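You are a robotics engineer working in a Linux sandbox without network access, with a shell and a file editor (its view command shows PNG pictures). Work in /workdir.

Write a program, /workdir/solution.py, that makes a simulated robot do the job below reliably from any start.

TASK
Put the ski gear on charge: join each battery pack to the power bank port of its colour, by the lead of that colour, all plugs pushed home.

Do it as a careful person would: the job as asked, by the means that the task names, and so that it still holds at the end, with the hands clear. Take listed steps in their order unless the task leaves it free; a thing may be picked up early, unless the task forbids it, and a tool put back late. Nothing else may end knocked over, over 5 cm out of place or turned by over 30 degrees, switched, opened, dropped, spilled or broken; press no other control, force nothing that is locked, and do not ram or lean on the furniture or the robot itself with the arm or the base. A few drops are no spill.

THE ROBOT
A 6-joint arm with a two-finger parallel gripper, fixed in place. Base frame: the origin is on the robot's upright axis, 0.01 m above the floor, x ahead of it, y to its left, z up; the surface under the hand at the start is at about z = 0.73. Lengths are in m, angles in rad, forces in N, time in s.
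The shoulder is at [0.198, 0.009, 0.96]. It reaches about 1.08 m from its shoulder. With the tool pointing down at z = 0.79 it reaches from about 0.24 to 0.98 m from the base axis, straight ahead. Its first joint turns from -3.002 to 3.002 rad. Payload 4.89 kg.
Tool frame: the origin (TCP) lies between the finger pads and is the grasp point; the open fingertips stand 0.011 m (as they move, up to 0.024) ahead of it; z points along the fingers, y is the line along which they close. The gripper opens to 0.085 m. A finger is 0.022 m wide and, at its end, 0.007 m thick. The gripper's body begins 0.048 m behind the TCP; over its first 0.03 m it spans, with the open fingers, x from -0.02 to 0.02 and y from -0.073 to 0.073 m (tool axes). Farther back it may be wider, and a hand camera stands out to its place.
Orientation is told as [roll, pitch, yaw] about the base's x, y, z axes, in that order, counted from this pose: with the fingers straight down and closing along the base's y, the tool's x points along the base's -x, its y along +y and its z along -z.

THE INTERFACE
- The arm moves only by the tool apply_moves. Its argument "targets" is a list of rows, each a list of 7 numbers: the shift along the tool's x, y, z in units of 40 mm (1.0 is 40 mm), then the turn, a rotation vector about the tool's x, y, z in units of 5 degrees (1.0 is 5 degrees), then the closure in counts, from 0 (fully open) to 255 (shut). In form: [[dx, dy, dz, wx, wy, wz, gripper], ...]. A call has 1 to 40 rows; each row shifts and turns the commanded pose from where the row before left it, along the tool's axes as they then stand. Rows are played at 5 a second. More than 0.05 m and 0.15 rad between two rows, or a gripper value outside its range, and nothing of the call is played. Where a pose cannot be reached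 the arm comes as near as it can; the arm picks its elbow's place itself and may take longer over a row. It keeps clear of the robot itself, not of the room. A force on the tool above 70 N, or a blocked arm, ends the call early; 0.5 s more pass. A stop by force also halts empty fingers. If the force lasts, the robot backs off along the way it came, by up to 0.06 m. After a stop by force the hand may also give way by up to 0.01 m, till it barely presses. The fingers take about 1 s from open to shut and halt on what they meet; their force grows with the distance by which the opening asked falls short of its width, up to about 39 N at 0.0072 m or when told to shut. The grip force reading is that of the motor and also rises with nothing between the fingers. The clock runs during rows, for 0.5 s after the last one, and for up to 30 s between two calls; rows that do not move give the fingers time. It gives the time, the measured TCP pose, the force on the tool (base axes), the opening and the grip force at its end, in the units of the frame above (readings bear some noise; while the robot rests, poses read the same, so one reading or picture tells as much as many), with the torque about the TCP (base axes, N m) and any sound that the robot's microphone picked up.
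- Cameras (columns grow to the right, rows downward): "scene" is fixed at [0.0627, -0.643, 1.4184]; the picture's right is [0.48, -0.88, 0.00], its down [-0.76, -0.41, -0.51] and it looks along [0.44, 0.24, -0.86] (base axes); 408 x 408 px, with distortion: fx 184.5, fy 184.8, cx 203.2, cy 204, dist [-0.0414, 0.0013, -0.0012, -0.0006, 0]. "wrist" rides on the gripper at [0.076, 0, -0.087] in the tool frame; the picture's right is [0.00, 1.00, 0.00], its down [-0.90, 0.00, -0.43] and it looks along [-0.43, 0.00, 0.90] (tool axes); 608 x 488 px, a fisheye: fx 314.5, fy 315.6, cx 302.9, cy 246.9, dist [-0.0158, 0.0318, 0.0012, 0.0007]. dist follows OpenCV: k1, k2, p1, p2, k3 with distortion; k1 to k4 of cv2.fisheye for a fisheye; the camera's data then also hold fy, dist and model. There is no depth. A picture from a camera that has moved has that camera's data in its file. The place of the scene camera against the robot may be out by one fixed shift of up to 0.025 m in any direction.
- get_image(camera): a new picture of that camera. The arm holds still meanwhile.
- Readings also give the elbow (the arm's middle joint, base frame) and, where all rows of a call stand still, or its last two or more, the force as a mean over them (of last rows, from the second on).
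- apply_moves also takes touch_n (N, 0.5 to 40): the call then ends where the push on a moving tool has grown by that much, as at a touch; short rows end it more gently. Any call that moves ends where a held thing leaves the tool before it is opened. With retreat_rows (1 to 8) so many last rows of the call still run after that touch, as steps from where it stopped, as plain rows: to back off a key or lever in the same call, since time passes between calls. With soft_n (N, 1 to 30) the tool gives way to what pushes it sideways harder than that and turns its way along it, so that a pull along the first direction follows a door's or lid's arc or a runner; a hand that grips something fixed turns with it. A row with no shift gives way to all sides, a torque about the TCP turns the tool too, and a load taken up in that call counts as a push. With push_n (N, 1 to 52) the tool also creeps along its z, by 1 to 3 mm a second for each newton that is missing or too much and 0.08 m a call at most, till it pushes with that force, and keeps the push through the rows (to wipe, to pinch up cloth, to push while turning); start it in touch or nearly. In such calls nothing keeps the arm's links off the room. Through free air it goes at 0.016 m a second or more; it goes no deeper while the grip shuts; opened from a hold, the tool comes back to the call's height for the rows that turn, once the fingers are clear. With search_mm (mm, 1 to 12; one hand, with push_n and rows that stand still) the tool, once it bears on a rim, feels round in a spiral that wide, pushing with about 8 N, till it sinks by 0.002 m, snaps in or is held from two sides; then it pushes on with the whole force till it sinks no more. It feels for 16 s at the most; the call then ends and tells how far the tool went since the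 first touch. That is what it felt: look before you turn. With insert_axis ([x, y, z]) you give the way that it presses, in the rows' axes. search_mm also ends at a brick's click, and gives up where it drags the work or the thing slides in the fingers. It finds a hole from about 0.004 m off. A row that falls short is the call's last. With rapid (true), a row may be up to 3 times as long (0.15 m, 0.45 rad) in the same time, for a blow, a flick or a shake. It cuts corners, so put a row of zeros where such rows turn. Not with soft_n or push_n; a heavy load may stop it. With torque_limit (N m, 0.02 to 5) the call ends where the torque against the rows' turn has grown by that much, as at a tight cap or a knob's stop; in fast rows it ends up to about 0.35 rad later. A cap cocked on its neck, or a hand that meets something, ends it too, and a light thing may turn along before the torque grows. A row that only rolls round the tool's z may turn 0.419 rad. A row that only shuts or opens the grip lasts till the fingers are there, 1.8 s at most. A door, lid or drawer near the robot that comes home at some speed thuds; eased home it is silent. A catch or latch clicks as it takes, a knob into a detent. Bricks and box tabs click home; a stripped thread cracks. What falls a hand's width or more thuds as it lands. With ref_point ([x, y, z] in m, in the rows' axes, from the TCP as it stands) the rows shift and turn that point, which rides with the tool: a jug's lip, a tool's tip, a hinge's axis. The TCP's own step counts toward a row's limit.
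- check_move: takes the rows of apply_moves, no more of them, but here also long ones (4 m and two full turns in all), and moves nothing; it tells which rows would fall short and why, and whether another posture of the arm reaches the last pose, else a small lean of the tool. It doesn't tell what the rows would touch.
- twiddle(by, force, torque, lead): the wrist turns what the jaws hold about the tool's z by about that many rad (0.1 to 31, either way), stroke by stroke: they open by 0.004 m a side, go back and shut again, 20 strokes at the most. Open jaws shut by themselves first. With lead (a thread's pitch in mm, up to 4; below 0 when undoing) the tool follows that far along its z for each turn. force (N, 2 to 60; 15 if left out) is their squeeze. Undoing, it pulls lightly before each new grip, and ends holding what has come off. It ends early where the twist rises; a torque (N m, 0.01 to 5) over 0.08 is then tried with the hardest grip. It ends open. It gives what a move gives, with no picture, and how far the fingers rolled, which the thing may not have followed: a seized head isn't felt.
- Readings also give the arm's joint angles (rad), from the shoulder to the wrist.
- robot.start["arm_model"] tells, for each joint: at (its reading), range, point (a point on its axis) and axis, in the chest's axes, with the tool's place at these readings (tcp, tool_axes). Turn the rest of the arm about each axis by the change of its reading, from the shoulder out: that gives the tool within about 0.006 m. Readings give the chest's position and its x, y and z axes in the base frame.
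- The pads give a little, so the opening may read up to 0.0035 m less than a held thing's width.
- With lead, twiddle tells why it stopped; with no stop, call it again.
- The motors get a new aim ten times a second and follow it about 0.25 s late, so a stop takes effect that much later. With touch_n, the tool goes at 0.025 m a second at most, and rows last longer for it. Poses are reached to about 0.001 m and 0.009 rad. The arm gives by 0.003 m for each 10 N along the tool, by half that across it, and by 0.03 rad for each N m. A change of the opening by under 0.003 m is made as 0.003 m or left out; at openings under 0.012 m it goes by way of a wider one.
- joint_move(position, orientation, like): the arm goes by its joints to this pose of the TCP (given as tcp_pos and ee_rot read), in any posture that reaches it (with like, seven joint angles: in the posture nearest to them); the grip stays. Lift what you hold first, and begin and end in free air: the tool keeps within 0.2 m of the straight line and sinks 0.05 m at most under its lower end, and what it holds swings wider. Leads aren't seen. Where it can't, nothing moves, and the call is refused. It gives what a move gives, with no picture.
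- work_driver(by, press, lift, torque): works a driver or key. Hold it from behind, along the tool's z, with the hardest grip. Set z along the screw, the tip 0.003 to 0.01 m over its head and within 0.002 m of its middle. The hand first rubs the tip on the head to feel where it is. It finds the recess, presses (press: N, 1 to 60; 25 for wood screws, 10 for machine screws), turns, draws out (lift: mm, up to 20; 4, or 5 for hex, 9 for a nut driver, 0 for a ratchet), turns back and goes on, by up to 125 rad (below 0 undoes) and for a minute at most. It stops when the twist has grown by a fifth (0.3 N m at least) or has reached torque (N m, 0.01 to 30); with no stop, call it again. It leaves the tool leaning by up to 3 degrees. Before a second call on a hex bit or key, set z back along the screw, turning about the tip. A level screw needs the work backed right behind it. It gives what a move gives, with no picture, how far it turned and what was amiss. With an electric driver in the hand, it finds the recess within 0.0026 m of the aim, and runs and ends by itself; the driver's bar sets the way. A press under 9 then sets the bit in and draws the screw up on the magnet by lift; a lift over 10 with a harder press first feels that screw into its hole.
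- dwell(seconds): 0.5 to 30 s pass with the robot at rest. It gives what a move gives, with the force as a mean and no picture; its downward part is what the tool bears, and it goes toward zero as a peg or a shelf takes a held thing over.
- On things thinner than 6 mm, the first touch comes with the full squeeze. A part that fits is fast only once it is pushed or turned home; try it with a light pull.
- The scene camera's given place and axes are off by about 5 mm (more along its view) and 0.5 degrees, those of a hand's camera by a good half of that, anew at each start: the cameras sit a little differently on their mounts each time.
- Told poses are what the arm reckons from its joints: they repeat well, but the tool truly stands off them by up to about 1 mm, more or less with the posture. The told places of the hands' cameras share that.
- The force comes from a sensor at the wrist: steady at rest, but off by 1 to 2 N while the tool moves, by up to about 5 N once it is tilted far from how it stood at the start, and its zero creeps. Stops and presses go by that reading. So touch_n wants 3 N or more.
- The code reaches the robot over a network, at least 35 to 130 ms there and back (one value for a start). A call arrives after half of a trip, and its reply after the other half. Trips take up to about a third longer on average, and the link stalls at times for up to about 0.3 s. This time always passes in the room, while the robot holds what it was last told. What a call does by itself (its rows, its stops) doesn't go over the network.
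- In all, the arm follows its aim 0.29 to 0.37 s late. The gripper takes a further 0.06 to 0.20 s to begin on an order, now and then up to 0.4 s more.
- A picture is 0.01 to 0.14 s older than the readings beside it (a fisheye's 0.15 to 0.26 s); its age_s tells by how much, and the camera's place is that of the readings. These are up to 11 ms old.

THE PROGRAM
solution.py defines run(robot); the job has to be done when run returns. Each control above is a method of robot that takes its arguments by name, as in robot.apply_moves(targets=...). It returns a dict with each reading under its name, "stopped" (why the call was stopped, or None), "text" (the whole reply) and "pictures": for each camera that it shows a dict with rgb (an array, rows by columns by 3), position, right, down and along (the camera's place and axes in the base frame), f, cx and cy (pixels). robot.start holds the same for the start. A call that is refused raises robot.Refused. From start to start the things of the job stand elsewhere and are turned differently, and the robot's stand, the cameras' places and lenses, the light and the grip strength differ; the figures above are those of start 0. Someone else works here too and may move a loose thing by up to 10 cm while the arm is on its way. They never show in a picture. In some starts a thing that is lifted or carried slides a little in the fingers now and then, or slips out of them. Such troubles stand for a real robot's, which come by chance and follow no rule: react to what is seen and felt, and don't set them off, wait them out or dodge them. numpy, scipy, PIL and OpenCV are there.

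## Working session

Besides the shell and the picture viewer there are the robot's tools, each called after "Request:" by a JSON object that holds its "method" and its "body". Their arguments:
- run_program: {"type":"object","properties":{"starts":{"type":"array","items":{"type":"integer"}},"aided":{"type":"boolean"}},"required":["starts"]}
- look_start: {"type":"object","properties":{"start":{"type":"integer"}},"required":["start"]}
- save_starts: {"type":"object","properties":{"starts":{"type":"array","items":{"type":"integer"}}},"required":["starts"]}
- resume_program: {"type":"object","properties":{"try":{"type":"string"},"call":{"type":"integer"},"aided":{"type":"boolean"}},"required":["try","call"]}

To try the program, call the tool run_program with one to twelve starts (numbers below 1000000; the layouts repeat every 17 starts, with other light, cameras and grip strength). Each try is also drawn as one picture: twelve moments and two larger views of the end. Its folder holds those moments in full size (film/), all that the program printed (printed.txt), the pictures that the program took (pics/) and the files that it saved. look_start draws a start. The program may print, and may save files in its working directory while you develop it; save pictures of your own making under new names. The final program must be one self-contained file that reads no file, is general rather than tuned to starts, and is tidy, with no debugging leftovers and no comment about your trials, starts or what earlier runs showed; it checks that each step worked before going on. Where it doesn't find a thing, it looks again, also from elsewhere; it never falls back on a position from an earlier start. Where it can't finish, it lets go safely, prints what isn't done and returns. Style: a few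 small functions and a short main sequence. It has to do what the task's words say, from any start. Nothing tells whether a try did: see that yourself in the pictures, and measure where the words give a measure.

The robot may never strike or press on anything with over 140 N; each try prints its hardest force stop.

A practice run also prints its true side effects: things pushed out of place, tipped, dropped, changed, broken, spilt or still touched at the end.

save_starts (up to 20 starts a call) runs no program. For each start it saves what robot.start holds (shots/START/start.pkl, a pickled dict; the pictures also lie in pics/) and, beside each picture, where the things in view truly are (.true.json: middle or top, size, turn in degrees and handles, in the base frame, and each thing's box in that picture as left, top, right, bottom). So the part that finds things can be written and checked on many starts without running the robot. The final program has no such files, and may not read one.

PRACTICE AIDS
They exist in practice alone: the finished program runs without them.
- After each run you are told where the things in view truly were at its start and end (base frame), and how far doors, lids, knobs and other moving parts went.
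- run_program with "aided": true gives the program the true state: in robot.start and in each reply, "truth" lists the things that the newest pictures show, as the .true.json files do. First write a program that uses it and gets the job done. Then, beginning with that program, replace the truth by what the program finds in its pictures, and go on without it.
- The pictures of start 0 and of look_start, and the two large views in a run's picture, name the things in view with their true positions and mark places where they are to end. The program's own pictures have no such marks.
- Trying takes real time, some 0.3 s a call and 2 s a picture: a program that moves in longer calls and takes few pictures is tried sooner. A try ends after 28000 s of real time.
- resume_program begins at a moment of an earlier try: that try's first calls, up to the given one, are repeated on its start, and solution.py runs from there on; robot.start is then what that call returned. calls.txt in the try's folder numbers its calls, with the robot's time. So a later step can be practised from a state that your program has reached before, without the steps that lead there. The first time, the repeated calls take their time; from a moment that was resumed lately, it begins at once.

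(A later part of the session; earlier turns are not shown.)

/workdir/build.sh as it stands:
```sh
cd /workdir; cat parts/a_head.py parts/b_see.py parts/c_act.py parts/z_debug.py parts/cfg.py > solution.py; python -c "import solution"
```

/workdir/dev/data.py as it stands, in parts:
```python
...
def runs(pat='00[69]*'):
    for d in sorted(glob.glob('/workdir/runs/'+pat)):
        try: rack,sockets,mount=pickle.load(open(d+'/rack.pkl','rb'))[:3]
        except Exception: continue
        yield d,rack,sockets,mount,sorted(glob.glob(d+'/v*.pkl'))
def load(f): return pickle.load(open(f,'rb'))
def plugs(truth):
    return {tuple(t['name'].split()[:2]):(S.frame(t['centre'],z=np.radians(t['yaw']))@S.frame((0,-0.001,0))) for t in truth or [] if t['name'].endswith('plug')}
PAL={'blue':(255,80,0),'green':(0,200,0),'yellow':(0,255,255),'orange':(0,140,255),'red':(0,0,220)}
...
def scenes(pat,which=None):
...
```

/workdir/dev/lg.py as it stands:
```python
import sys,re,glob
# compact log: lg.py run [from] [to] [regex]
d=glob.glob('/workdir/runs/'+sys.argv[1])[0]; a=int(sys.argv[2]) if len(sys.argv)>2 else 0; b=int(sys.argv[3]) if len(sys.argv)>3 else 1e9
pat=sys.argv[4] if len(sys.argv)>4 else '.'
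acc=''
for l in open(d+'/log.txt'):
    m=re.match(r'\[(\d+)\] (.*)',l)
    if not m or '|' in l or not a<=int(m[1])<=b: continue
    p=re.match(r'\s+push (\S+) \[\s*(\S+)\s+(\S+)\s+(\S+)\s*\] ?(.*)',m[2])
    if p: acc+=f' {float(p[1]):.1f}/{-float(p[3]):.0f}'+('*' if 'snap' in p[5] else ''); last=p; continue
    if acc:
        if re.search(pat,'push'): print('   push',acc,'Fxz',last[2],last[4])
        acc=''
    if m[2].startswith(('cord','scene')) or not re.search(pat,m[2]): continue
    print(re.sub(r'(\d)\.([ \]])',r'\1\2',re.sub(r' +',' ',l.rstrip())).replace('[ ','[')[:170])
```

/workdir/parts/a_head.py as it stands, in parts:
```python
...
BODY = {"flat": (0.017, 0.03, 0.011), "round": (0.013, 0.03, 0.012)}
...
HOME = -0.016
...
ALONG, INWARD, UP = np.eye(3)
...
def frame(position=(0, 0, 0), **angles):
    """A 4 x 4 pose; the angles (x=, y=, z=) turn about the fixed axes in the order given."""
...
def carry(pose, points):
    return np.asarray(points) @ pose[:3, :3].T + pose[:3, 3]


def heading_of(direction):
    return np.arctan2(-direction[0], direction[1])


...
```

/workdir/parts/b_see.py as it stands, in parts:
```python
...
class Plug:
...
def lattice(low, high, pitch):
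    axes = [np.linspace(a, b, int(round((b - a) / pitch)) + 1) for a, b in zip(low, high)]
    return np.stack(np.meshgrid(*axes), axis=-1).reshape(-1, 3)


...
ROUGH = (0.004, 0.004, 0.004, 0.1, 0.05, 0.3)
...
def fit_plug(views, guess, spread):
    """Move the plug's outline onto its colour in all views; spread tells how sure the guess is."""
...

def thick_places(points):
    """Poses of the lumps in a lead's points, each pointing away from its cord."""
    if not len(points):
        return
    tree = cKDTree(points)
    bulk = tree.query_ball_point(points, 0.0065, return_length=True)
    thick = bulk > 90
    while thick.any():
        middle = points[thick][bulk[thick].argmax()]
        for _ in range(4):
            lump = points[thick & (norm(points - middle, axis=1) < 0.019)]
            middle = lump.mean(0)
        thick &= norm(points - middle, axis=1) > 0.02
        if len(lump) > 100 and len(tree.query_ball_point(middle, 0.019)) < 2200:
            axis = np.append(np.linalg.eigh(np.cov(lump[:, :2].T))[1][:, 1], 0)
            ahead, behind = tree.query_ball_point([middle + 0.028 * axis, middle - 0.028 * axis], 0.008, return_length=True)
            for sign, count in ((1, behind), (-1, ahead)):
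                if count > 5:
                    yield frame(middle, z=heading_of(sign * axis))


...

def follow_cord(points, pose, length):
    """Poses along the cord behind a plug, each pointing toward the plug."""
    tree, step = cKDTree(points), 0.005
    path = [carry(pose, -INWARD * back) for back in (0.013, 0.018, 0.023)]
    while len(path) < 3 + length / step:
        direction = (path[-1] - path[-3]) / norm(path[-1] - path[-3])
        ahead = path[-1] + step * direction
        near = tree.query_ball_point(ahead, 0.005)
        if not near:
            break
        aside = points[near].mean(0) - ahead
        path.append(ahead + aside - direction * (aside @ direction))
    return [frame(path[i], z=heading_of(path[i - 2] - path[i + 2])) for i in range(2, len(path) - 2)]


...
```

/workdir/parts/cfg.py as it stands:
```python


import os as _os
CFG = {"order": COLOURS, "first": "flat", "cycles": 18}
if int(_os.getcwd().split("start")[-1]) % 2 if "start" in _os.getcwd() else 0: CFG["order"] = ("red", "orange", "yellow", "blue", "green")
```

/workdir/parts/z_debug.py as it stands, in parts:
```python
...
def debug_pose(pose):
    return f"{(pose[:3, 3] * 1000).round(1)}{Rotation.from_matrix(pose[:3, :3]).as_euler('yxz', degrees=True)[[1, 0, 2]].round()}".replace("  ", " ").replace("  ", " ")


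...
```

View /workdir/dev/a.png

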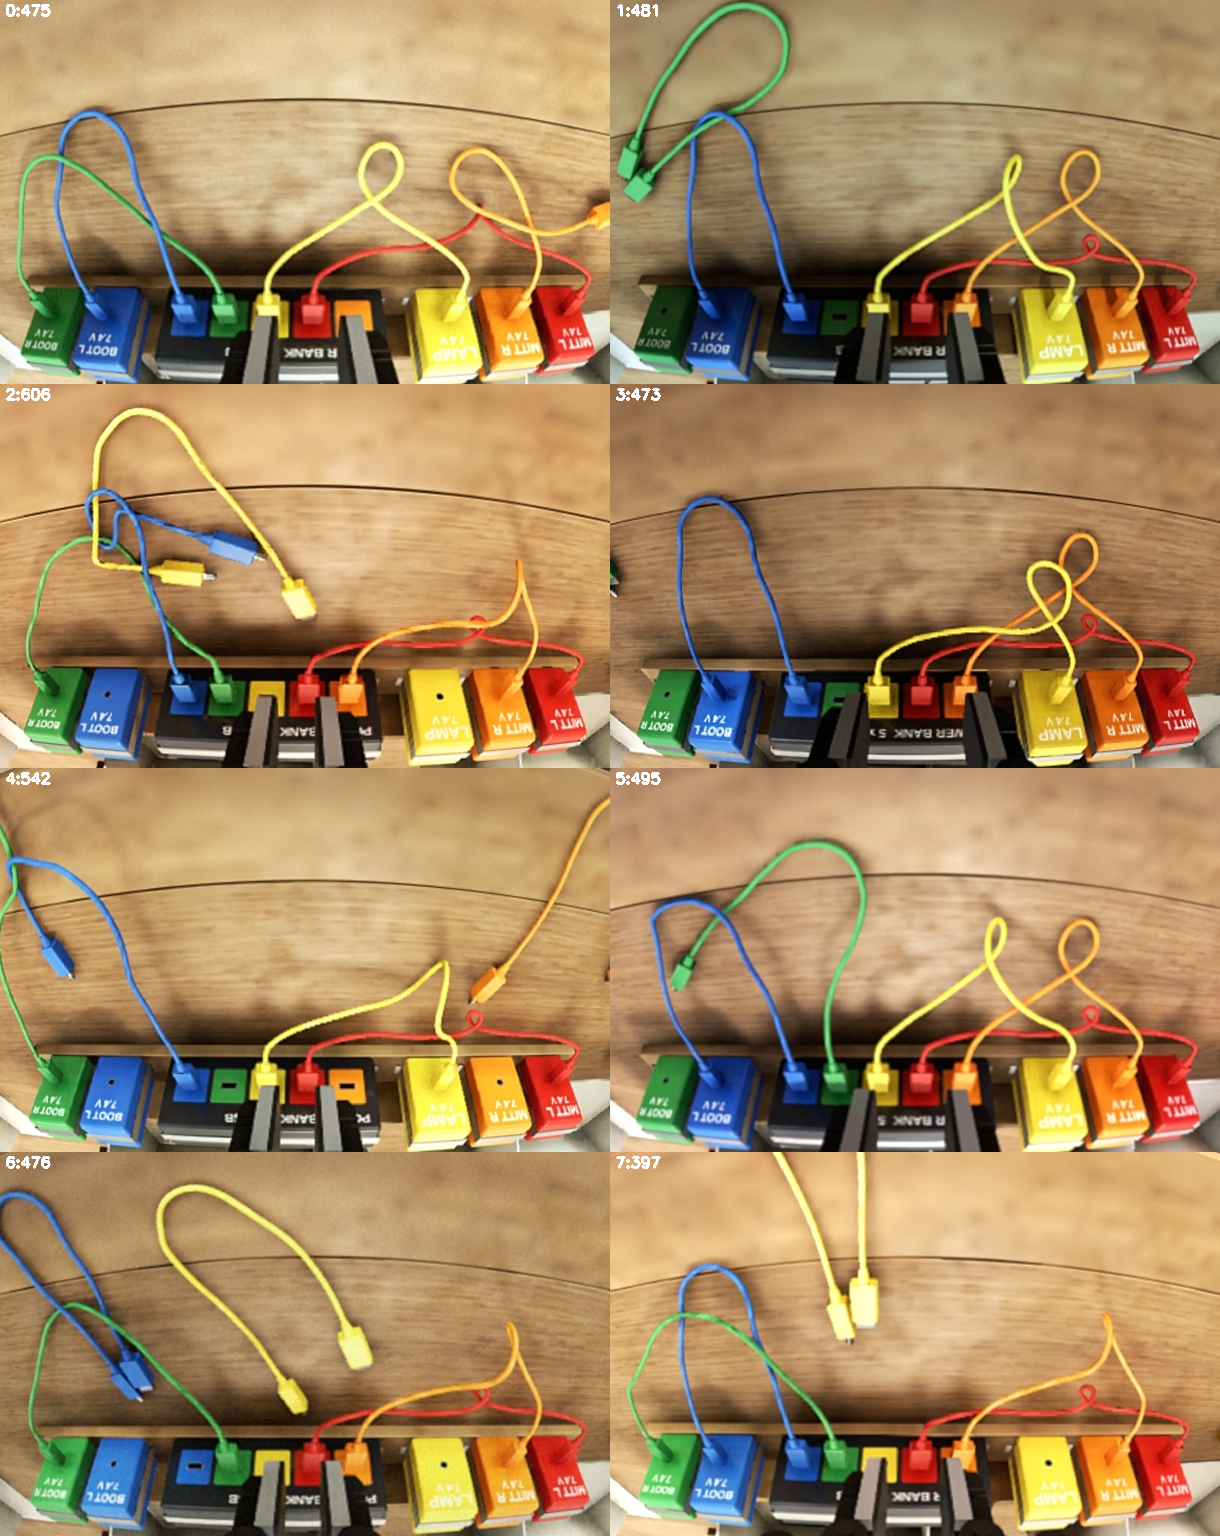

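```bash
cd /workdir/dev && for a in "1 194 257" "2 188 321" "2 445 502" "4 120 245" "6 223 362" "6 64 115" "0 371 422"; do set -- $a; echo "-- $a"; python lg.py 012_start$1 $2 $3 'held|before|push|grip' | cut -c1-130; done; grep -h -i "stop" ../runs/012_start4/log.txt | grep -v touch | cut -c1-250
```

```text
-- 1 194 257
[199] grip 0.0167 flat 0
[202] held 0.08207 [-0.6 0 -0.9][5 -0 -0] true [0.4 -0.9 -1.1][-5 -0 0]
[204] before [-0.6 -1.3 -0.6][-5 0 0] [0.81 -1.23 0.5 ]
   push  0.0/-0 1.6/-0 2.5/3 2.6/10 4.2/14 5.8/14 6.0/18 6.8/20 7.0/27 7.3/31 9.4/30 9.5/33 9.7/39 Fxz 1.51 1.6
[222] held 0.02344 [0.1 -0 -0 ][-1 -0 0] true [0.2 -1 -0.7][-4 -0 0]
[224] before [0.5 -2.2 0.4][-4 0 0] [1.46 -0.57 0.2 ]
   push  0.0/-0 2.2/1 3.1/4 4.0/7 4.5/10 5.9/14 6.2/18 6.8/21 7.0/27 7.2/31 9.6/31 9.7/36 10.0/41 Fxz 1.6 2.2
[242] held 0.05516 [0.2 0 -0 ][-2 0 0] true [0.1 -1 -1.2][-3 -0 0]
[244] before [0.5 -2.2 -2.6][-3 0 0] [1.24 -0.39 0.1 ]
   push  0.0/-0 1.4/0 1.9/5 2.0/11 2.2/17 2.3/22 2.6/28 2.7/32 2.9/35 3.2/41 Fxz 0.82 2.5
-- 2 188 321
[193] grip 0.0167 flat 0
[196] held 0.0777 [-0.5 0 -4.8][35 0 -0] true [0.8 1.7 4.5][-35 -0 0]
[198] before [0.3 -0 5.1][-35 -0 -0] [0.41 -0.06 0.1 ]
   push  0.0/-0 1.9/0 3.7/1 3.8/7 3.9/8 4.3/23 5.5/20 5.9/24 6.0/28 6.2/38 Fxz 3.08 5.
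[213] held 0.4921 [0.8 0 3.3][-22 0 -0] true [0.1 0.1 1.8][-16 -0 0]
[232] grip 0.0167 flat 0
[235] held 0.06978 [-0.1 0 -1.8][15 -0 0] true [0.1 -1.3 2.2][-15 -0 -0]
[237] before [0.5 -2.2 2.8][-15 -0 -0] [0.29 0.13 0.4 ]
   push  0.0/-0 2.2/-0 3.0/3 3.2/9 3.3/13 3.5/19 3.9/25 4.2/27 5.4/32 8.0/29 10.6/27 14.2/23 15.1/26 15.2/33 15.3/38 Fxz 2.92 4.2
[257] held 0.48 [0.4 0 -4.6][-29 -0 -0] true [-0 -10.1 3.3][-8 -0 -0]
[276] grip 0.0173 round 0.7854
[279] held 0.0824 [-0 0 -0.7][6 0 -0] true [22.5 50.3 -47 ][8 2 -16]
[281] before [-19.9 -13.5 -39.3][0 0 23] [0.4 0.95 0.6 ]
   push  0.0/-0 1.9/1 2.1/7 2.3/15 2.4/21 2.4/24 2.6/30 2.8/37 Fxz 0.84 4.7
[293] held 0.07488 [-0.2 0 -0 ][0 -0 0] true [27.5 63.3 -39.9][14 3 -13]
[295] before [-13.4 -8.8 -39.3][0 0 19] [-0.33 0.27 0.4 ]
   push  0.0/-0 2.3/1 2.5/7 2.7/14 2.7/17 2.9/24 3.1/29 3.3/37 Fxz 1.41 4.3
[308] held 0.07543 [-0.2 0 0.5][-0 -0 -0] true [35.8 74.8 -36.8][14 3 -12]
[310] before [-6.1 -3.1 -39.3][0 0 14] [-0.5 -0.05 0.5 ]
   push  0.0/-0 2.1/1 2.2/7 2.4/14 2.4/17 2.6/22 2.7/30 2.9/36 Fxz 1.26 4.2
-- 2 445 502
[450] grip 0.0175 round 0.7854
[453] held 0.1018 [0.2 0 2.5][1 -0 0] true [-36.2 -3 -58.9][5 -13 69]
[455] before [-81.2 -76 -38.2][-1 0 97] [0.89 -7.55 4.1 ]
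   push  0.0/-0 0.2/5 0.6/11 0.8/17 1.4/19 1.3/-5 1.1/2 1.3/3 1.9/11 2.4/17 2.7/21 3.5/24 5.2/26 7.7/24 9.4/25 10.1/30 Fxz 1.8 -3.
[477] held 0.1794 [-0.3 0 -4.1][35 0 -0] true [-30.8 -18.2 -45.5][-3 20 83]
[479] before [-80.1 -77.1 -39.3][0 0 85] [0.09 1.02 -0.4 ]
   push  0.0/-0 2.2/1 2.2/8 2.4/13 2.4/20 2.4/28 2.4/34 2.4/41 Fxz 3.32 4.2
[490] held 0.03252 [0.1 0 0.5][5 -0 -0] true [-29.9 7.5 -54.3][1 -10 85]
[492] before [-80.1 -77.1 -39.3][0 0 86] [0.86 -12.08 3.8 ]
   push  0.0/-0 0.0/6 0.1/13 0.1/20 0.2/28 0.2/31 0.2/37 Fxz 2.4 2.3
-- 4 120 245
[125] grip 0.0168 flat 0
[128] held 0.09371 [-1.1 -0 -3.1][25 -0 0] true [1.6 1.5 3.4][-25 0 -0]
[130] before [2.8 0.9 3.1][-25 0 -0] [-0.02 0.51 -0.1 ]
   push  0.0/-0 1.5/2 1.6/6 1.9/11 2.1/18 2.4/22 2.6/27 3.4/28 8.8/23 11.6/18 13.3/21 13.4/26 13.4/32 13.4/38 Fxz 1.38 1.4
[149] held 0.2716 [-0 0 -14.1][-22 0 0] true [2 -9 14][-29 0 -0]
[151] before [2.5 -10.5 15.1][-28 -0 -0] [1.58 1.11 0.4 ]
   push  0.0/-0 2.1/0 4.0/0 5.9/1 8.1/0 10.1/0 12.6/0 13.9/3 14.8/7 15.0/10 15.3/15 15.6/20 17.7/21 20.4/19 20.4/26 20.6/31 Fxz -0
[173] held 0.1804 [-0.9 0 -3.9][37 0 -0] true [2.8 1.4 21 ][-79 -1 -1]
[175] before [3 0.6 19.6][-79 -0 -0] [-1.31 0.3 0.6 ]
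   push  0.0/-0 0.5/4 0.6/9 0.6/15 0.6/20 0.6/26 0.6/32 0.6/38 Fxz 3.68 2.1
[205] grip 0.0168 flat 0
[208] held 0.01822 [-1 0 0.2][-2 0 -0] true [1.6 0.9 0.9][1 0 -0]
[210] before [2 -0.4 -2.3][-3 0 -0] [1.75 0.43 0.1 ]
   push  0.0/-0 0.9/3 1.0/9 1.1/14 1.3/20 1.7/25 1.8/30 1.9/34 4.7/33 6.9/33 9.6/31 12.5/29 14.6/28 15.7/29 15.8/34 15.8/40 Fxz 1.
[230] held 0.1332 [-0.7 0 -15.3][41 -0 -0] true [2.8 2.1 17.1][-78 -1 -1]
[232] before [2.3 -0.6 18.6][-77 -0 -0] [-0.61 -6.74 2 ]
   push  0.0/-0 0.0/6 0.0/13 0.0/19 0.0/24 0.0/30 0.0/35 0.1/41 Fxz 2.02 3.6
[245] held 0.419 [2.1 0 1.3][12 -0 0] true [0.6 5.3 14.9][-85 1 1]
-- 6 223 362
[228] grip 0.0168 flat 0
[231] held 0.02061 [-0.3 0 -0.2][3 -0 -0] true [-0 -0.3 0.1][-3 0 0]
[233] before [0.7 -1.4 -0.8][-3 0 0] [-0.11 0.09 0.1 ]
   push  0.0/-0 2.1/-0 2.5/5 2.6/11 2.8/17 3.0/23 3.2/29 3.2/32 3.7/36 4.7/41 Fxz 0.38 3.2
[248] held 0.03754 [-0.1 0 -1.4][4 0 -0] true [-0.2 -1.3 1.8][-8 0 0]
[250] before [0.8 -2.4 2.3][-8 -0 0] [-0.35 0.36 -0.3 ]
   push  0.0/-0 2.2/0 4.2/0 4.8/3 6.3/6 6.7/9 7.2/14 7.4/16 8.3/21 8.5/26 8.8/31 9.0/36 9.7/38 Fxz 0.7 1.3
[268] held 0.03151 [0.1 0 -0 ][-3 0 -0] true [0.6 -2.3 1.7][-6 -0 0]
[270] before [0.8 -2.4 0.3][-6 -0 0] [-0.15 0.38 -0.1 ]
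   push  0.0/-0 2.1/0 3.3/3 3.4/9 3.6/15 3.7/17 3.8/22 4.0/28 4.4/32 5.2/38 Fxz 1.6 2.7
[302] grip 0.0168 flat 0
[305] held 0.08201 [-0.3 0 -0.7][10 -0 0] true [0.6 0.5 0.5][-9 0 0]
[307] before [1.5 -0.3 0.3][-9 0 -1] [0.51 -0.03 -0.1 ]
   push  0.0/-0 1.7/1 1.8/6 2.0/12 2.3/19 2.5/23 2.7/29 2.8/31 3.5/35 4.2/38 Fxz 0.46 2.7
[322] held 0.06513 [0.2 0 -0.9][-6 -0 0] true [-0.4 -1.7 1.9][-6 -0 -0]
[324] before [-0.2 -2.6 2.3][-5 0 0] [0.38 0.15 -0.4 ]
   push  0.0/-0 2.0/0 4.1/1 5.2/3 6.5/5 7.4/10 7.7/13 8.5/18 9.3/23 9.4/26 11.2/27 11.4/32 11.7/36 12.4/39 Fxz 0.87 1.
[343] held 0.02664 [-0.2 0 -1.1][-0 -0 -0] true [0.7 -3 1.8][-6 0 -0]
[345] before [-0 -3.5 0.3][-6 -0 0] [0.3 0.04 -0.8 ]
   push  0.0/-0 1.7/-0 3.4/-0 4.9/2 5.1/6 5.2/13 5.3/18 8.7/15 8.8/18 9.1/23 10.1/28 10.3/33 11.3/36 12.2/39 Fxz 0.84 2.6
-- 6 64 115
[69] grip 0.0131 round 0
[72] held 0.02122 [0 0 -0.3][2 -0 0] true [0 -0.7 0.6][-3 -0 -0]
[74] before [0.2 -2 -0.2][-3 0 -1] [-0.39 -0.86 -0.1 ]
   push  0.0/-0 0.1/5 0.2/10 0.3/16 0.4/21 0.6/25 0.6/28 0.7/33 0.8/38 Fxz 2.55 1.6
[88] held 0.0155 [-0.2 0 0 ][-1 -0 0] true [-0.5 -0.5 0.5][-2 -0 1]
[90] before [-0.7 -2.1 0.8][-2 0 0] [-0.46 0.44 -0.2 ]
   push  0.0/-0 0.9/4 0.9/8 1.1/13 1.2/19 7.1/8 8.7/9* 10.0/12* 10.0/17* 10.0/23* Fxz 4.99 2.9
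-- 0 371 422
[376] grip 0.0173 flat 0
[379] held 0.01115 [-0.8 0 0.3][3 -0 0] true [0.6 0.5 1.1][-2 -0 -0]
[381] before [0 -0.4 0.6][-3 -0 -0] [-0.91 -0.81 -0.2 ]
   push  0.0/-0 1.3/3 1.4/7 1.6/13 1.6/17 1.7/23 1.7/28 1.8/34 2.2/37 Fxz 0.68 2.
[395] held 0.007667 [-0 -0 -0.4][0 -0 -0] true [0.3 -0.6 1.3][-3 0 -0]
[397] before [-0.2 -1.3 1.6][-4 0 -0] [-0.41 -0.42 -0.6 ]
   push  0.0/-0 2.1/1 3.2/3 4.1/6 5.5/10 6.0/13 8.4/12 10.8/8* 11.1/14* 11.2/21* Fxz 1.35 2.5
[523] |apply_moves 6  t 886.7 [0.1082, -0.5023, 0.8881] F [0.2, -1.2, -1.5] w 0.0128 0.1 out of reach, approached as far as the arm can: row 3 (row 3: the arm would meet the robot heard: pop, thud stops so far: 1, the hardest at 81 N stopped in row 4
[525] |apply_moves 8  t 889.2 [0.1465, -0.6144, 0.951] F [0.2, -0.6, 0.0] w 0.0128 0.1 stops so far: 1, the hardest at 81 N
[527] |apply_moves 9  t 891.9 [0.2975, -0.534, 0.9014] F [-1.8, -1.6, -0.3] w 0.0128 0 stops so far: 1, the hardest at 81 N
[529] |apply_moves 8  t 894.4 [0.4007, -0.6581, 0.9495] F [0.4, -0.3, -0.6] w 0.0128 0 stops so far: 1, the hardest at 81 N
[531] |apply_moves 8  t 896.9 [0.5406, -0.5923, 0.9013] F [-2.1, -1.5, 0.8] w 0.0128 0.1 stops so far: 1, the hardest at 81 N
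[533] |apply_moves 4  t 900 [0.54, -0.5933, 0.9005] F [-1.6, -1.2, 0.6] w 0.0128 0.1 stops so far: 1, the hardest at 81 N
[535] |apply_moves 8  t 902.5 [0.4006, -0.6567, 0.9497] F [0.1, -0.3, 0.3] w 0.0128 0.2 stops so far: 1, the hardest at 81 N
[537] |apply_moves 8  t 905 [0.2979, -0.534, 0.9008] F [-1.8, -0.9, 0.3] w 0.0128 0.1 stops so far: 1, the hardest at 81 N
[539] |apply_moves 9  t 907.6 [0.1442, -0.6132, 0.9517] F [0.7, -0.9, 0.1] w 0.0128 0 stops so far: 1, the hardest at 81 N
[541] |apply_moves 9  t 909.7 [0.0598, -0.4837, 0.9045] F [-1.6, -1.2, -0.5] w 0.0128 0 out of reach, approached as far as the arm can: row 6 (row 6: the arm would meet the robot stops so far: 1, the hardest at 81 N
```

```bash
cd /workdir/dev && cat > st.py <<'EOF'
import sys,re,glob,numpy as np
num=lambda s:[float(x) for x in re.findall(r'-?\d+\.?\d*(?:e-?\d+)?',s)]
for d in sorted(glob.glob('/workdir/runs/'+sys.argv[1])):
    out=[];cur=None
    for l in open(d+'/log.txt'):
        m=re.match(r'\[(\d+)\] +(\S+) (.*)',l)
        if not m: continue
        if m[2]=='grip': cur={'n':m[1],'k':m[3].split()[1][0],'p':[], 'tries':0}; out.append(cur)
        elif cur is not None and m[2] in('held','before','after'):
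            cur.setdefault(m[2],num(m[3])); cur['tries']+=m[2]=='before'
        elif cur is not None and m[2]=='push' and cur['tries']==1 and 'snap' not in l: cur['p'].append(-num(m[3])[2])
    print(d.split('/')[-1])
    for c in out:
        if 'before' not in c or len(c['held'])<13 or len(c['before'])<9: continue
        h,b,a=c['held'],c['before'],c.get('after',[9]*9)
        print(f"  {c['n']}{c['k']} est z{h[3]:.1f} p{h[4]:.0f} | true y{h[8]:.1f} z{h[3]+h[9]:.1f} p{h[4]+h[10]:.0f} | bef x{b[0]:.1f} z{b[2]:.1f} p{b[3]:.0f} | aft x{a[0]:.1f} z{a[2]:.1f} p{a[3]:.0f} | F{max(c['p']):.0f} t{c['tries']}")
EOF
python st.py '012_start[0135]'
```

```text
012_start0
  33f est z0.1 p2 | true y0.0 z0.9 p0 | bef x0.9 z1.0 p-2 | aft x0.6 z1.0 p0 | F12 t1
  69r est z0.0 p2 | true y-0.3 z1.3 p1 | bef x-0.2 z0.8 p-1 | aft x0.2 z2.9 p-2 | F18 t1
  106f est z-0.4 p-1 | true y0.7 z0.1 p0 | bef x0.2 z0.9 p1 | aft x0.8 z0.9 p1 | F18 t1
  160r est z-0.6 p-1 | true y2.3 z1.3 p-30 | bef x0.3 z1.5 p0 | aft x0.2 z0.5 p0 | F16 t1
  233f est z0.1 p2 | true y0.4 z1.3 p0 | bef x0.2 z1.3 p-2 | aft x0.6 z1.2 p0 | F12 t1
  268r est z-0.5 p0 | true y1.5 z0.8 p-1 | bef x-0.3 z0.6 p-1 | aft x0.3 z1.6 p-1 | F9 t1
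  304f est z0.0 p3 | true y-0.4 z1.4 p0 | bef x-0.1 z1.3 p-3 | aft x0.6 z2.3 p-1 | F14 t1
  340r est z0.4 p1 | true y0.8 z1.1 p1 | bef x0.5 z1.1 p-1 | aft x-0.3 z3.1 p-1 | F20 t1
  376f est z0.3 p3 | true y0.5 z1.4 p1 | bef x0.0 z0.6 p-3 | aft x0.4 z2.6 p-2 | F37 t2
  446r est z0.4 p1 | true y0.1 z0.7 p0 | bef x-0.4 z1.6 p-1 | aft x0.7 z3.6 p-2 | F16 t1
012_start1
  33f est z0.7 p1 | true y-0.5 z-1.3 p0 | bef x0.3 z-2.7 p-1 | aft x-0.7 z-0.7 p0 | F16 t1
  69r est z1.2 p0 | true y-1.4 z-1.3 p0 | bef x0.4 z-2.1 p0 | aft x0.4 z-1.1 p0 | F22 t1
  125f est z-0.1 p-1 | true y-0.4 z-1.9 p-1 | bef x0.3 z-1.7 p1 | aft x0.3 z-0.7 p0 | F16 t1
  161r est z0.8 p1 | true y-0.9 z-1.4 p0 | bef x0.7 z-2.0 p-1 | aft x-0.3 z-1.0 p-1 | F22 t1
  199f est z-0.9 p5 | true y-0.9 z-2.0 p0 | bef x-0.6 z-0.6 p-5 | aft x9.0 z9.0 p9 | F39 t3
  294f est z-0.7 p4 | true y-1.0 z-1.4 p0 | bef x0.5 z-0.6 p-4 | aft x-0.5 z0.4 p-3 | F23 t1
  349r est z-0.6 p2 | true y-0.7 z-2.1 p0 | bef x0.1 z-2.0 p-2 | aft x0.1 z0.0 p-2 | F18 t1
  386f est z-0.4 p4 | true y-1.7 z-2.0 p0 | bef x-0.2 z-0.7 p-3 | aft x-0.2 z0.3 p-3 | F23 t1
  441r est z-0.7 p2 | true y-1.0 z-1.9 p0 | bef x-0.9 z-2.1 p1 | aft x0.0 z-1.1 p1 | F9 t1
012_start3
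  33f est z0.6 p1 | true y-0.7 z-0.4 p1 | bef x0.2 z-0.8 p0 | aft x-0.0 z0.2 p0 | F11 t1
  68r est z0.7 p1 | true y-0.5 z-0.3 p-1 | bef x-0.5 z-1.3 p1 | aft x0.9 z1.7 p1 | F35 t1
  109f est z0.2 p-4 | true y0.1 z-0.5 p-3 | bef x-0.1 z0.1 p1 | aft x-0.5 z0.1 p1 | F13 t1
  144r est z0.3 p1 | true y-0.6 z-0.3 p-1 | bef x-1.1 z1.9 p-1 | aft x0.3 z2.9 p-1 | F20 t1
  197f est z-0.1 p2 | true y-0.3 z-0.6 p1 | bef x-0.2 z-0.8 p-2 | aft x-0.6 z0.2 p-1 | F17 t1
  269r est z-0.8 p2 | true y-0.6 z-0.5 p-1 | bef x-1.4 z-0.9 p-3 | aft x-0.8 z1.1 p-3 | F14 t1
  304f est z0.1 p5 | true y-0.2 z0.2 p0 | bef x-0.2 z0.3 p-5 | aft x-0.6 z1.2 p-3 | F22 t1
  341r est z1.1 p0 | true y1.2 z0.0 p0 | bef x-0.1 z-1.4 p0 | aft x-0.7 z-0.4 p0 | F13 t1
012_start5
  33f est z0.2 p-0 | true y-1.1 z-1.6 p-1 | bef x0.4 z-1.9 p0 | aft x-0.2 z-0.9 p-1 | F11 t1
  69r est z1.9 p1 | true y0.6 z-1.0 p-1 | bef x-0.4 z-3.0 p-2 | aft x-2.0 z-1.0 p-2 | F19 t1
  125f est z0.2 p-1 | true y-0.6 z-1.1 p0 | bef x-0.5 z-0.9 p1 | aft x-0.9 z-0.9 p1 | F10 t1
  160r est z1.4 p-1 | true y0.5 z-0.2 p-1 | bef x-1.2 z-2.5 p0 | aft x-0.2 z-0.5 p0 | F10 t1
  231f est z1.0 p2 | true y-0.1 z-0.2 p0 | bef x-0.9 z-1.9 p-2 | aft x-0.1 z-0.9 p-1 | F11 t1
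  284r est z-0.4 p4 | true y-0.2 z-1.8 p0 | bef x0.5 z-1.5 p-4 | aft x-0.6 z0.5 p-4 | F20 t1
  339f est z0.5 p3 | true y-1.2 z-0.4 p0 | bef x-0.1 z-1.7 p-3 | aft x-0.3 z0.2 p-2 | F14 t1
  412r est z-0.1 p3 | true y-0.6 z-0.9 p0 | bef x-0.2 z-1.2 p-3 | aft x-0.6 z-0.2 p-3 | F10 t1
  465f est z0.7 p1 | true y-0.4 z-0.9 p0 | bef x-0.8 z-1.7 p-1 | aft x-0.3 z-0.8 p0 | F13 t1
```

```bash
cd /workdir/dev && cat > crop.py <<'EOF'
# crop.py cols scale box run:n,n ...
import sys,glob,pickle,cv2,numpy as np
cols,s=int(sys.argv[1]),float(sys.argv[2]); x0,y0,x1,y1=eval(sys.argv[3]); ims=[]
for a in sys.argv[4:]:
    r,ii=a.split(':'); d=glob.glob('/workdir/runs/'+r)[0]
    for i in ii.split(','):
        f=[f for f in sorted(glob.glob(d+'/v*.pkl')) if int(f[-8:-4])<=int(i)][-1]
        im=pickle.load(open(f,'rb'))['pic']['rgb'][y0:y1,x0:x1,::-1]; im=cv2.resize(im,None,fx=s,fy=s,interpolation=cv2.INTER_AREA if s<1 else cv2.INTER_CUBIC)
        cv2.putText(im,f'{d.split("start")[1]}:{int(f[-8:-4])}',(5,15),0,.5,(255,255,255),2); ims.append(im)
while len(ims)%cols: ims.append(ims[0]*0)
cv2.imwrite('/workdir/dev/a.png',np.vstack([np.hstack(ims[j:j+cols]) for j in range(0,len(ims),cols)]))
EOF
python crop.py 6 1.6 240,200,370,400 012_start2:196,235,279 012_start4:128,208 012_start6:305,231 012_start3:307 012_start1:202 012_start0:379,72,163
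```

```text
(no output)
```

View /workdir/dev/a.png

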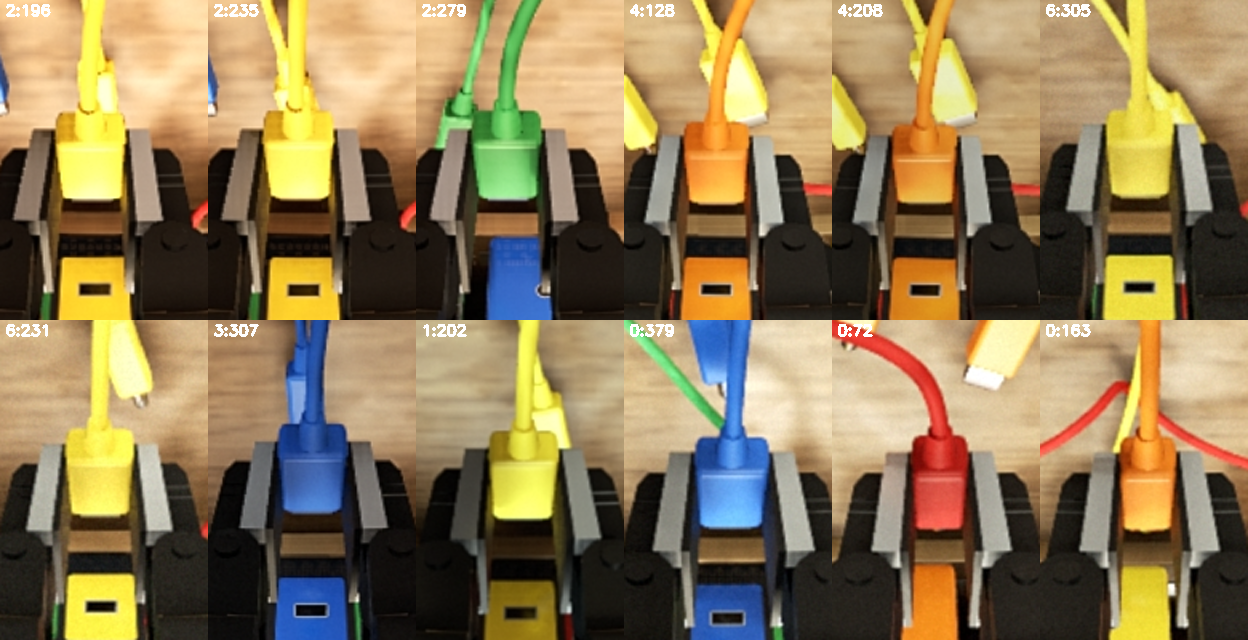

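```bash
cd /workdir/dev && grep -E '^\[(19[2-9]|20[01])\]' ../runs/012_start0/log.txt | cut -c1-210 | grep -v '== '; grep -E '^\[(51[4-9]|52[0-3])\]' ../runs/012_start4/log.txt | cut -c1-210| grep -v '== '; python crop.py 3 0.8 50,20,558,400 012_start0:186,188,202 012_start4:512,514,524
```

```text
[192] |picture wrist
[192] scene 4
[192] cord [np.int64(76), np.int64(14), np.int64(4), np.int64(6), np.int64(45), np.int64(76), np.int64(134), np.int64(162), np.int64(162), np.int64(125), np.int64(100), np.int64(44), np.int64(27), np.int64(29),
[192] draw 12 [ -55.93 -140.      6.  ] 37.17
[193] |apply_moves 15  t 317.1 [0.7452, -0.3128, 0.8179] F [0.1, -0.7, 0.1] w 0.0137 0
[194] |apply_moves 14 {'touch_n': 4} t 320.6 [0.746, -0.3182, 0.7632] F [-0.2, -0.1, 0.3] w 0.0137 0
[195] |apply_moves 15 {'touch_n': 3} t 323.6 [0.7459, -0.3182, 0.7548] F [0.1, -0.6, 0.7] w 0.0137 0 stopped in row 12: the force on the tool changed by as much as was asked; the commanded po
[196] |apply_moves 4  t 325.1 [0.7461, -0.3183, 0.7558] F [0.2, -0.6, 0.6] w 0.0137 0
[197] |apply_moves 3  t 327.2 [0.7461, -0.3183, 0.7558] F [0.0, -0.6, 0.5] w 0.0025 38.6
[197] pinched 0.0025 [-137.52 -114.4    27.16]
[198] |apply_moves 33 {'touch_n': 4} t 330.7 [0.7078, -0.2865, 0.7633] F [0.5, -2.1, 0.0] w 0.0025 38.7 stopped in row 14: the force on the tool changed by as much as was asked; the commanded po
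[199] |apply_moves 3  t 332.2 [0.7078, -0.2872, 0.7635] F [1.3, -3.5, 0.3] w 0.0112 0.1
[200] |apply_moves 9  t 334.8 [0.708, -0.2946, 0.8585] F [16.3, -46.7, -32.7] w 0.0122 0
[201] |apply_moves 7  t 336.9 [0.8411, -0.2245, 0.9043] F [0.4, 0.0, -0.2] w 0.0122 0.1 heard: pop, thud
[201] HEARD pop, thud
[514] |picture wrist
[514] scene 7
[514] cord [np.int64(25), np.int64(7), np.int64(8), np.int64(13), np.int64(9), np.int64(10), np.int64(12), np.int64(14), np.int64(20), np.int64(79), np.int64(155), np.int64(161), np.int64(182), np.int64(183), n
[514] draw 4 [ 147.83 -100.      6.  ] 24.49
[515] |apply_moves 15  t 868.2 [0.1517, -0.5576, 0.8258] F [-0.5, -0.9, 0.5] w 0.0128 0.1
[516] |apply_moves 14 {'touch_n': 4} t 871.8 [0.1486, -0.5634, 0.7724] F [-1.0, -0.7, -0.1] w 0.0128 0.2
[517] |apply_moves 15 {'touch_n': 3} t 874.1 [0.1486, -0.5633, 0.7662] F [-0.4, -0.8, 0.5] w 0.0128 0.1 stopped in row 9: the force on the tool changed by as much as was asked; the commanded pos
[518] |apply_moves 4  t 875.7 [0.1486, -0.5633, 0.767] F [-0.4, -0.4, 0.1] w 0.0128 0.1
[519] |apply_moves 3  t 877.6 [0.1485, -0.5633, 0.767] F [-0.4, -0.5, 0.1] w 0.0028 37.7
[519] pinched 0.0028 [ 137.17 -102.22   26.47]
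[520] |apply_moves 14 {'touch_n': 4} t 881.2 [0.1483, -0.52, 0.7748] F [0.1, -3.7, 0.1] w 0.0028 38.1
[521] |apply_moves 3  t 883 [0.1484, -0.5199, 0.7749] F [-0.7, -3.5, 0.6] w 0.0128 0
[522] |apply_moves 9  t 885.5 [0.1468, -0.5213, 0.877] F [-10.1, -35.5, -24.0] w 0.0124 0
[523] |apply_moves 6  t 886.7 [0.1082, -0.5023, 0.8881] F [0.2, -1.2, -1.5] w 0.0128 0.1 out of reach, approached as far as the arm can: row 3 (row 3: the arm would meet the robot heard: pop, thud stops so far:
[523] HEARD pop, thud
```

View /workdir/dev/a.png

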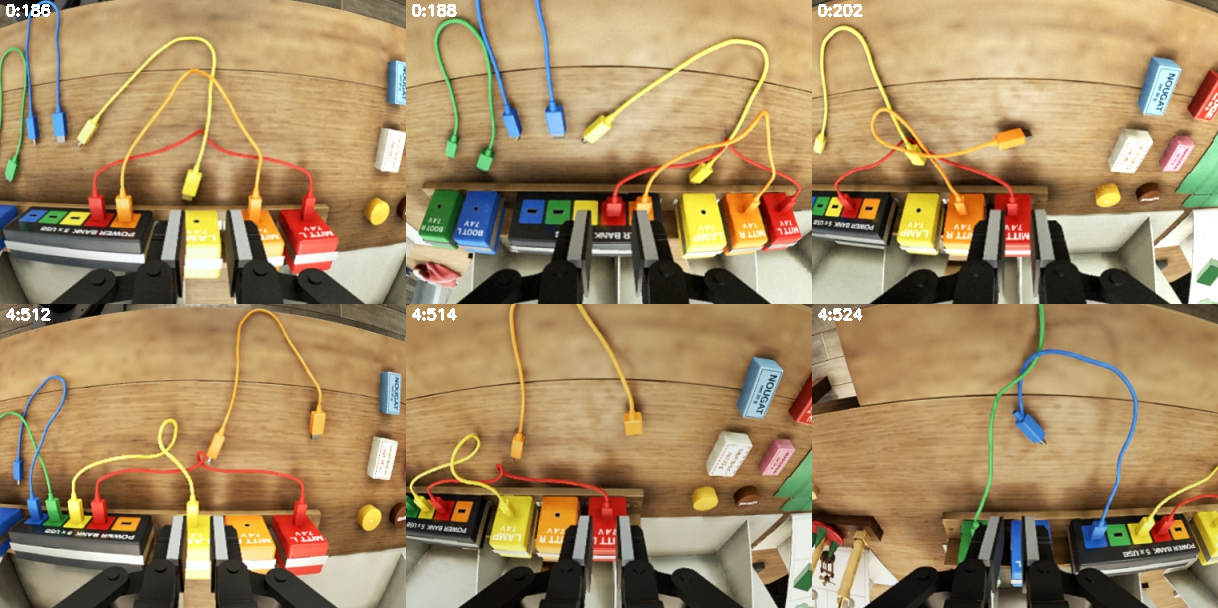

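```bash
cd /workdir/dev && ls ../shots | tr '\n' ' '; cat > lay.py <<'EOF'
from data import *
import json,os
racks={}
for d,rack,sockets,mount,fs in runs('0*'):
    racks[int(d.split('start')[-1])%17]=rack
print(sorted(racks))
def truth(s):
    t={}
    for f in glob.glob(f'/workdir/shots/{s}/pics/*.true.json'):
        j=json.load(open(f))
        for x in (j if isinstance(j,list) else j.get('things',j.get('truth'))): t[x['name']]=x
    return t
ref={}
for s in racks:
    for n,x in truth(s).items():
        if 'plug' not in n and 'lead' not in n and 'centre' in x and 'yaw' in x: ref.setdefault(n,np.linalg.inv(racks[s])@S.frame(x['centre'],z=np.radians(x['yaw'])))
ims=[]
for s in range(17):
    t=truth(s); rack=racks.get(s)
    if rack is None:
        n=[n for n in t if n in ref and 'centre' in t[n]]
        rack=S.frame(t[n[0]]['centre'],z=np.radians(t[n[0]]['yaw']))@np.linalg.inv(ref[n[0]]) if n else None
    im=np.full((220,400,3),90,np.uint8); P=lambda p:np.int32(np.c_[200-p[:,0]*600,210+p[:,1]*600])
    if rack is not None:
      for (c,k),p in plugs(t.values()).items():
        p=np.linalg.inv(rack)@p; sg=1 if k=='flat' else -1
        cv2.polylines(im,[P(S.carry(p,[(0,.015,0),(0,-.015,0)]))],0,PAL[c],8 if k=='flat' else 5)
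        cv2.polylines(im,[P(S.carry(p,[(0,0,0),(0,-.15,0),(sg*.007,-.166,0),(sg*.023,-.173,0)]))],0,PAL[c],1)
      b=np.linalg.inv(rack)[:2,3]
    for y in (0,-.165,-.27): cv2.polylines(im,[P(np.array([(-.3,y),(.3,y)]))],0,(0,0,0),1)
    cv2.putText(im,f'{s} {b.round(2)}',(5,15),0,.5,(255,255,255),1); im[:,-1]=im[-1]=255; ims.append(im)
ims.append(ims[0]*0)
cv2.imwrite('a.png',np.vstack([np.hstack(ims[j:j+3]) for j in range(0,18,3)]))
EOF
python lay.py
```

```text
0 1 10 11 12 13 14 15 16 2 3 4 5 6 7 8 9 [0, 1, 2, 3, 4, 5, 6, 7, 9, 10, 11, 13, 14]
```

View /workdir/dev/a.png

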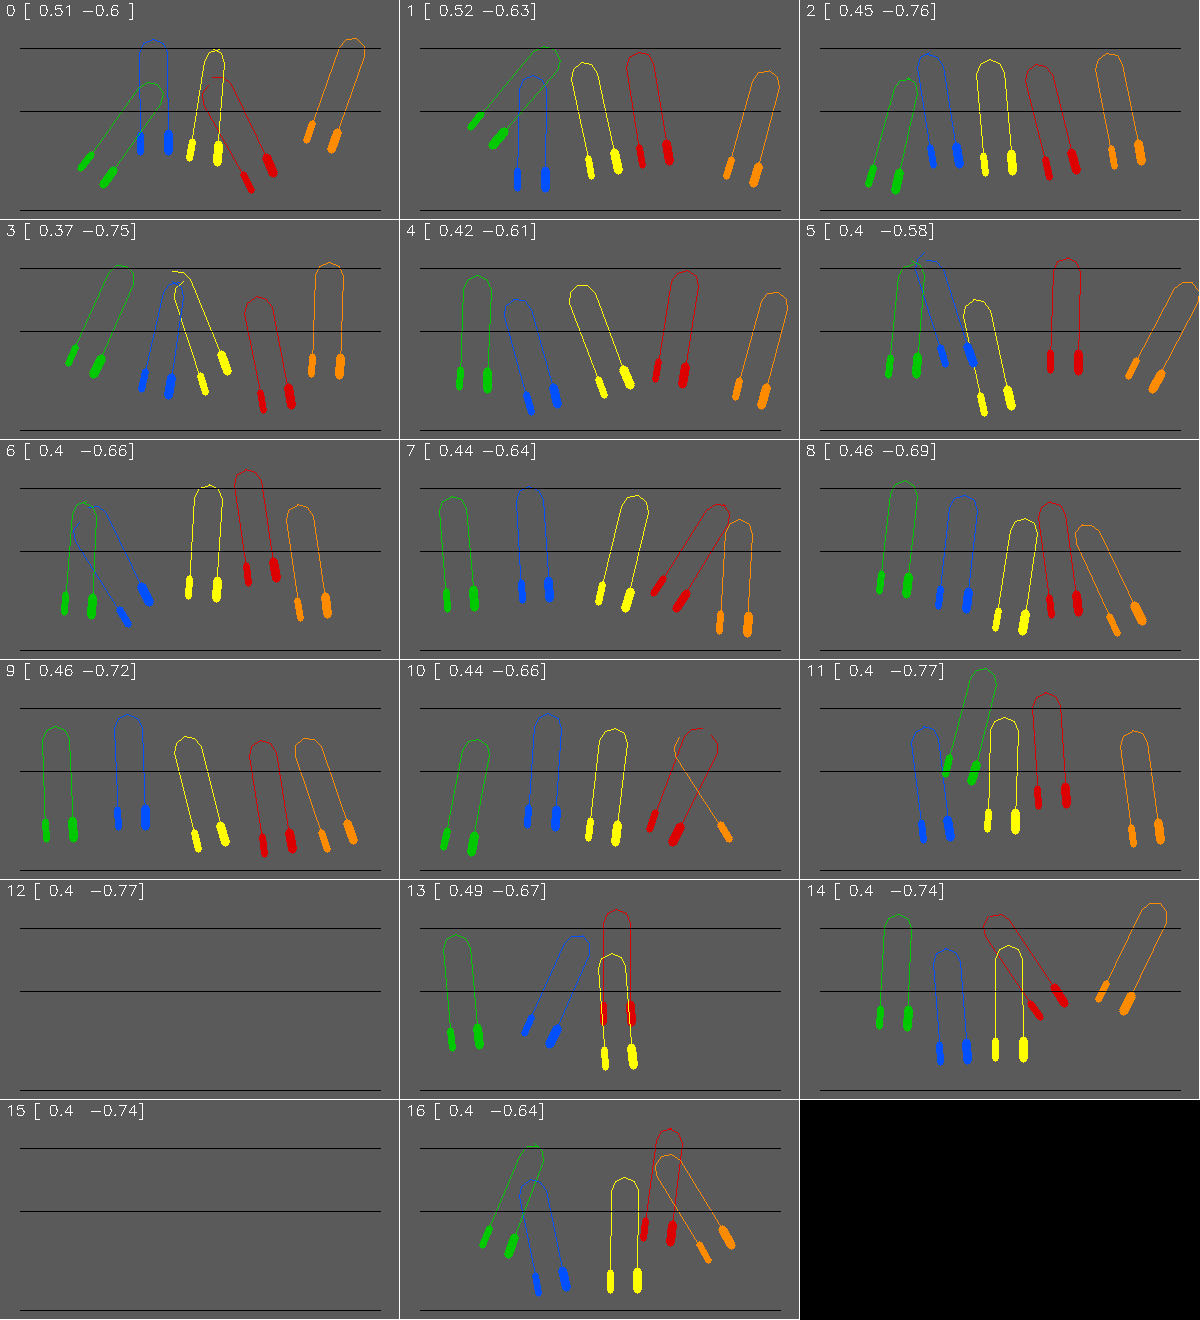

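```bash
cd /workdir && python - <<'EOF'
s=open('parts/b_see.py').read()
a=s.index('def thick_places'); b=s.index('def follow_cord')
s=s[:a]+'''def plug_stencil(heading):
    """Seen from above, in cells of 2 mm: a body with a stub of cord behind it, and nothing round them."""
    x, y, _ = carry(frame(z=-heading), lattice((-32, -32, 0), (32, 32, 0), 0.5)).T
    zones = [(abs(x) < 7) & (abs(y) < 15), (abs(x) < 2) & (abs(y + 23) < 8), (abs(abs(x) - 7) < 2.5) & (abs(y + 23) < 5),
             (abs(x) < 10) & (abs(y) < 17), (abs(x) < 13) & (abs(y - 2) < 20)]
    stencil = cv2.resize(np.select(zones, (1, 2.5, -2, 0, -0.6)).reshape(129, 129), (33, 33), interpolation=cv2.INTER_AREA)
    return stencil / stencil[stencil > 0].sum()


def likely_places(points):
    """Level poses where a lead's points have the shape of a plug, best first."""
    points = points[points[:, 1] + 0.5 * points[:, 2] < -0.015]
    top = np.zeros((250, 500), np.float32)
    top[tuple(np.round(points[:, 1::-1] / 0.002 + 250).astype(int).T)] = 1
    headings = np.arange(36) * np.pi / 18
    scores = np.array([cv2.filter2D(top, -1, plug_stencil(heading)) for heading in headings])
    peaks = (scores == ndimage.maximum_filter(scores, 7, mode="wrap")) & (scores > 0.5)
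    for turn, row, column in np.argwhere(peaks)[np.argsort(-scores[peaks])][:6]:
        place = (np.array([column, row]) - 250) * 0.002
        heights = points[norm(points[:, :2] - place, axis=1) < 0.009, 2]
        _SC.append(scores[turn, row, column])
        yield frame((*place, np.median(heights)), z=headings[turn])
_SC = []


def find_plugs(scene, colour):
    """The loose plugs of one colour."""
    kinds = [kind for kind in BODY if (colour, kind) not in scene.seated]
    side = {"yellow": 1, "orange": -1}.get(colour, 0)
    taken, fits = [place + INWARD * HOME for place in scene.seated.values()], []
    for pose in likely_places(scene.clouds[colour]):
        if len(taken) < len(scene.seated) + len(kinds) and all(norm(pose[:3, 3] - place) > 0.012 for place in taken):
            ways = [fit_plug(scene.views, Plug(colour, kind, pose), ROUGH) for kind in kinds]
            ways = [plug for plug in ways if side * plug.tint > -0.05
                    and plug.misfit < (0.45 if len(follow_cord(scene.clouds[colour], plug.pose, 0.05)) > 5 else 0.22)]
            taken += [plug.pose[:3, 3] for plug in ways if plug.misfit < 0.15][:1]
            fits += ways
    choices = [[plug] for plug in fits] + [[one, other] for one, other in itertools.combinations(fits, 2)
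                                           if one.kind != other.kind and norm((one.pose - other.pose)[:3, 3]) > 0.011]
    return min(choices, key=lambda plugs: sum(plug.misfit - 0.2 * side * plug.tint - 0.5 for plug in plugs), default=[])


'''+s[b:]
open('parts/b_see.py','w').write(s)
EOF
sh build.sh; cd dev; cat > fp.py <<'EOF'
from data import *
import time
from scipy.spatial import cKDTree
n=0;T=0;errs=[];seat=[[],[]]
for sc in scenes(sys.argv[1],eval(sys.argv[2])):
    for k,p in sc.sockets.items():
        if k in sc.truth:
            is_in=np.linalg.norm(sc.truth[k][:3,3]-p-S.INWARD*S.HOME)<.006
            seat[int(is_in)].append(int((np.linalg.norm(sc.clouds[k[0]]-p+S.INWARD*.032,axis=1)<.005).sum()))
    for c in S.COLOURS:
        t=time.process_time(); ps=S.find_plugs(sc,c); T+=time.process_time()-t; n+=1
        for k in S.BODY:
            if (c,k) in sc.seated or (c,k) not in sc.truth: continue
            tr=sc.truth[c,k]; p=[p for p in ps if p.kind==k]
            if not p: print(sc.name,c,k,'MISS',S.debug_pose(tr)); continue
            e=np.linalg.inv(p[0].pose)@tr; errs.append(p[0].misfit)
            if np.linalg.norm(e[:3,3])>.004 or abs(S.heading_of(e[:3,1]))>.12: print(sc.name,c,k,f'{p[0].misfit:.2f}',S.debug_pose(e))
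print(len(errs),np.median(errs),'time',T/n,'unseated',sorted(seat[0])[-8:],'seated',sorted(seat[1])[:8])
EOF
(OMP_NUM_THREADS=1 python fp.py '012_start[0-3]' '[0,3,6,9,12,-1]' & OMP_NUM_THREADS=1 python fp.py '012_start[4-7]' '[0,3,6,9,12,-1]'; wait)
```

```text
012_start6:476 blue flat 0.35 [-12.4 -6.9 4.5][-7. 13. -8.]
012_start6:476 blue round MISS [147.3 -67.5 6.4][ 0. 0. 15.]
012_start7:272 yellow flat MISS [ 31.5 -139.7 5.5][ 0. 0. -2.]
012_start7:272 yellow round MISS [ 47.4 -126.6 6.5][0. 0. 8.]
012_start7:362 yellow flat 0.42 [-1.4 -2.2 -0.2][-3. 8. 10.]
012_start7:362 yellow round MISS [ 47.4 -126.6 6.5][0. 0. 8.]
012_start7:397 yellow flat 0.41 [ -8.2 -13.7 -0.5][-7. -4. 15.]
012_start7:397 yellow round MISS [ 47.4 -126.6 6.5][0. 0. 8.]
133 0.09050445103857567 time 0.6309801195304345 unseated [0, 0, 0, 0, 0, 0, 0, 0] seated [52, 54, 54, 54, 54, 55, 59, 60]
012_start1:481 green round MISS [ 207.5 -149.2 5.1][ 0. 0. -45.]
012_start2:373 blue flat 0.41 [-2.7 -1.3 -1.2][-5. 3. 8.]
012_start2:373 blue round 0.35 [1.2 1.6 1.1][-12. 0. 15.]
012_start3:473 green round MISS [ 268.7 -120.8 6.4][ 0. 0. 21.]
125 0.07675981605942696 time 0.5854309298833328 unseated [0, 0, 0, 0, 0, 0, 0, 0] seated [53, 57, 59, 59, 59, 60, 60, 60]
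```

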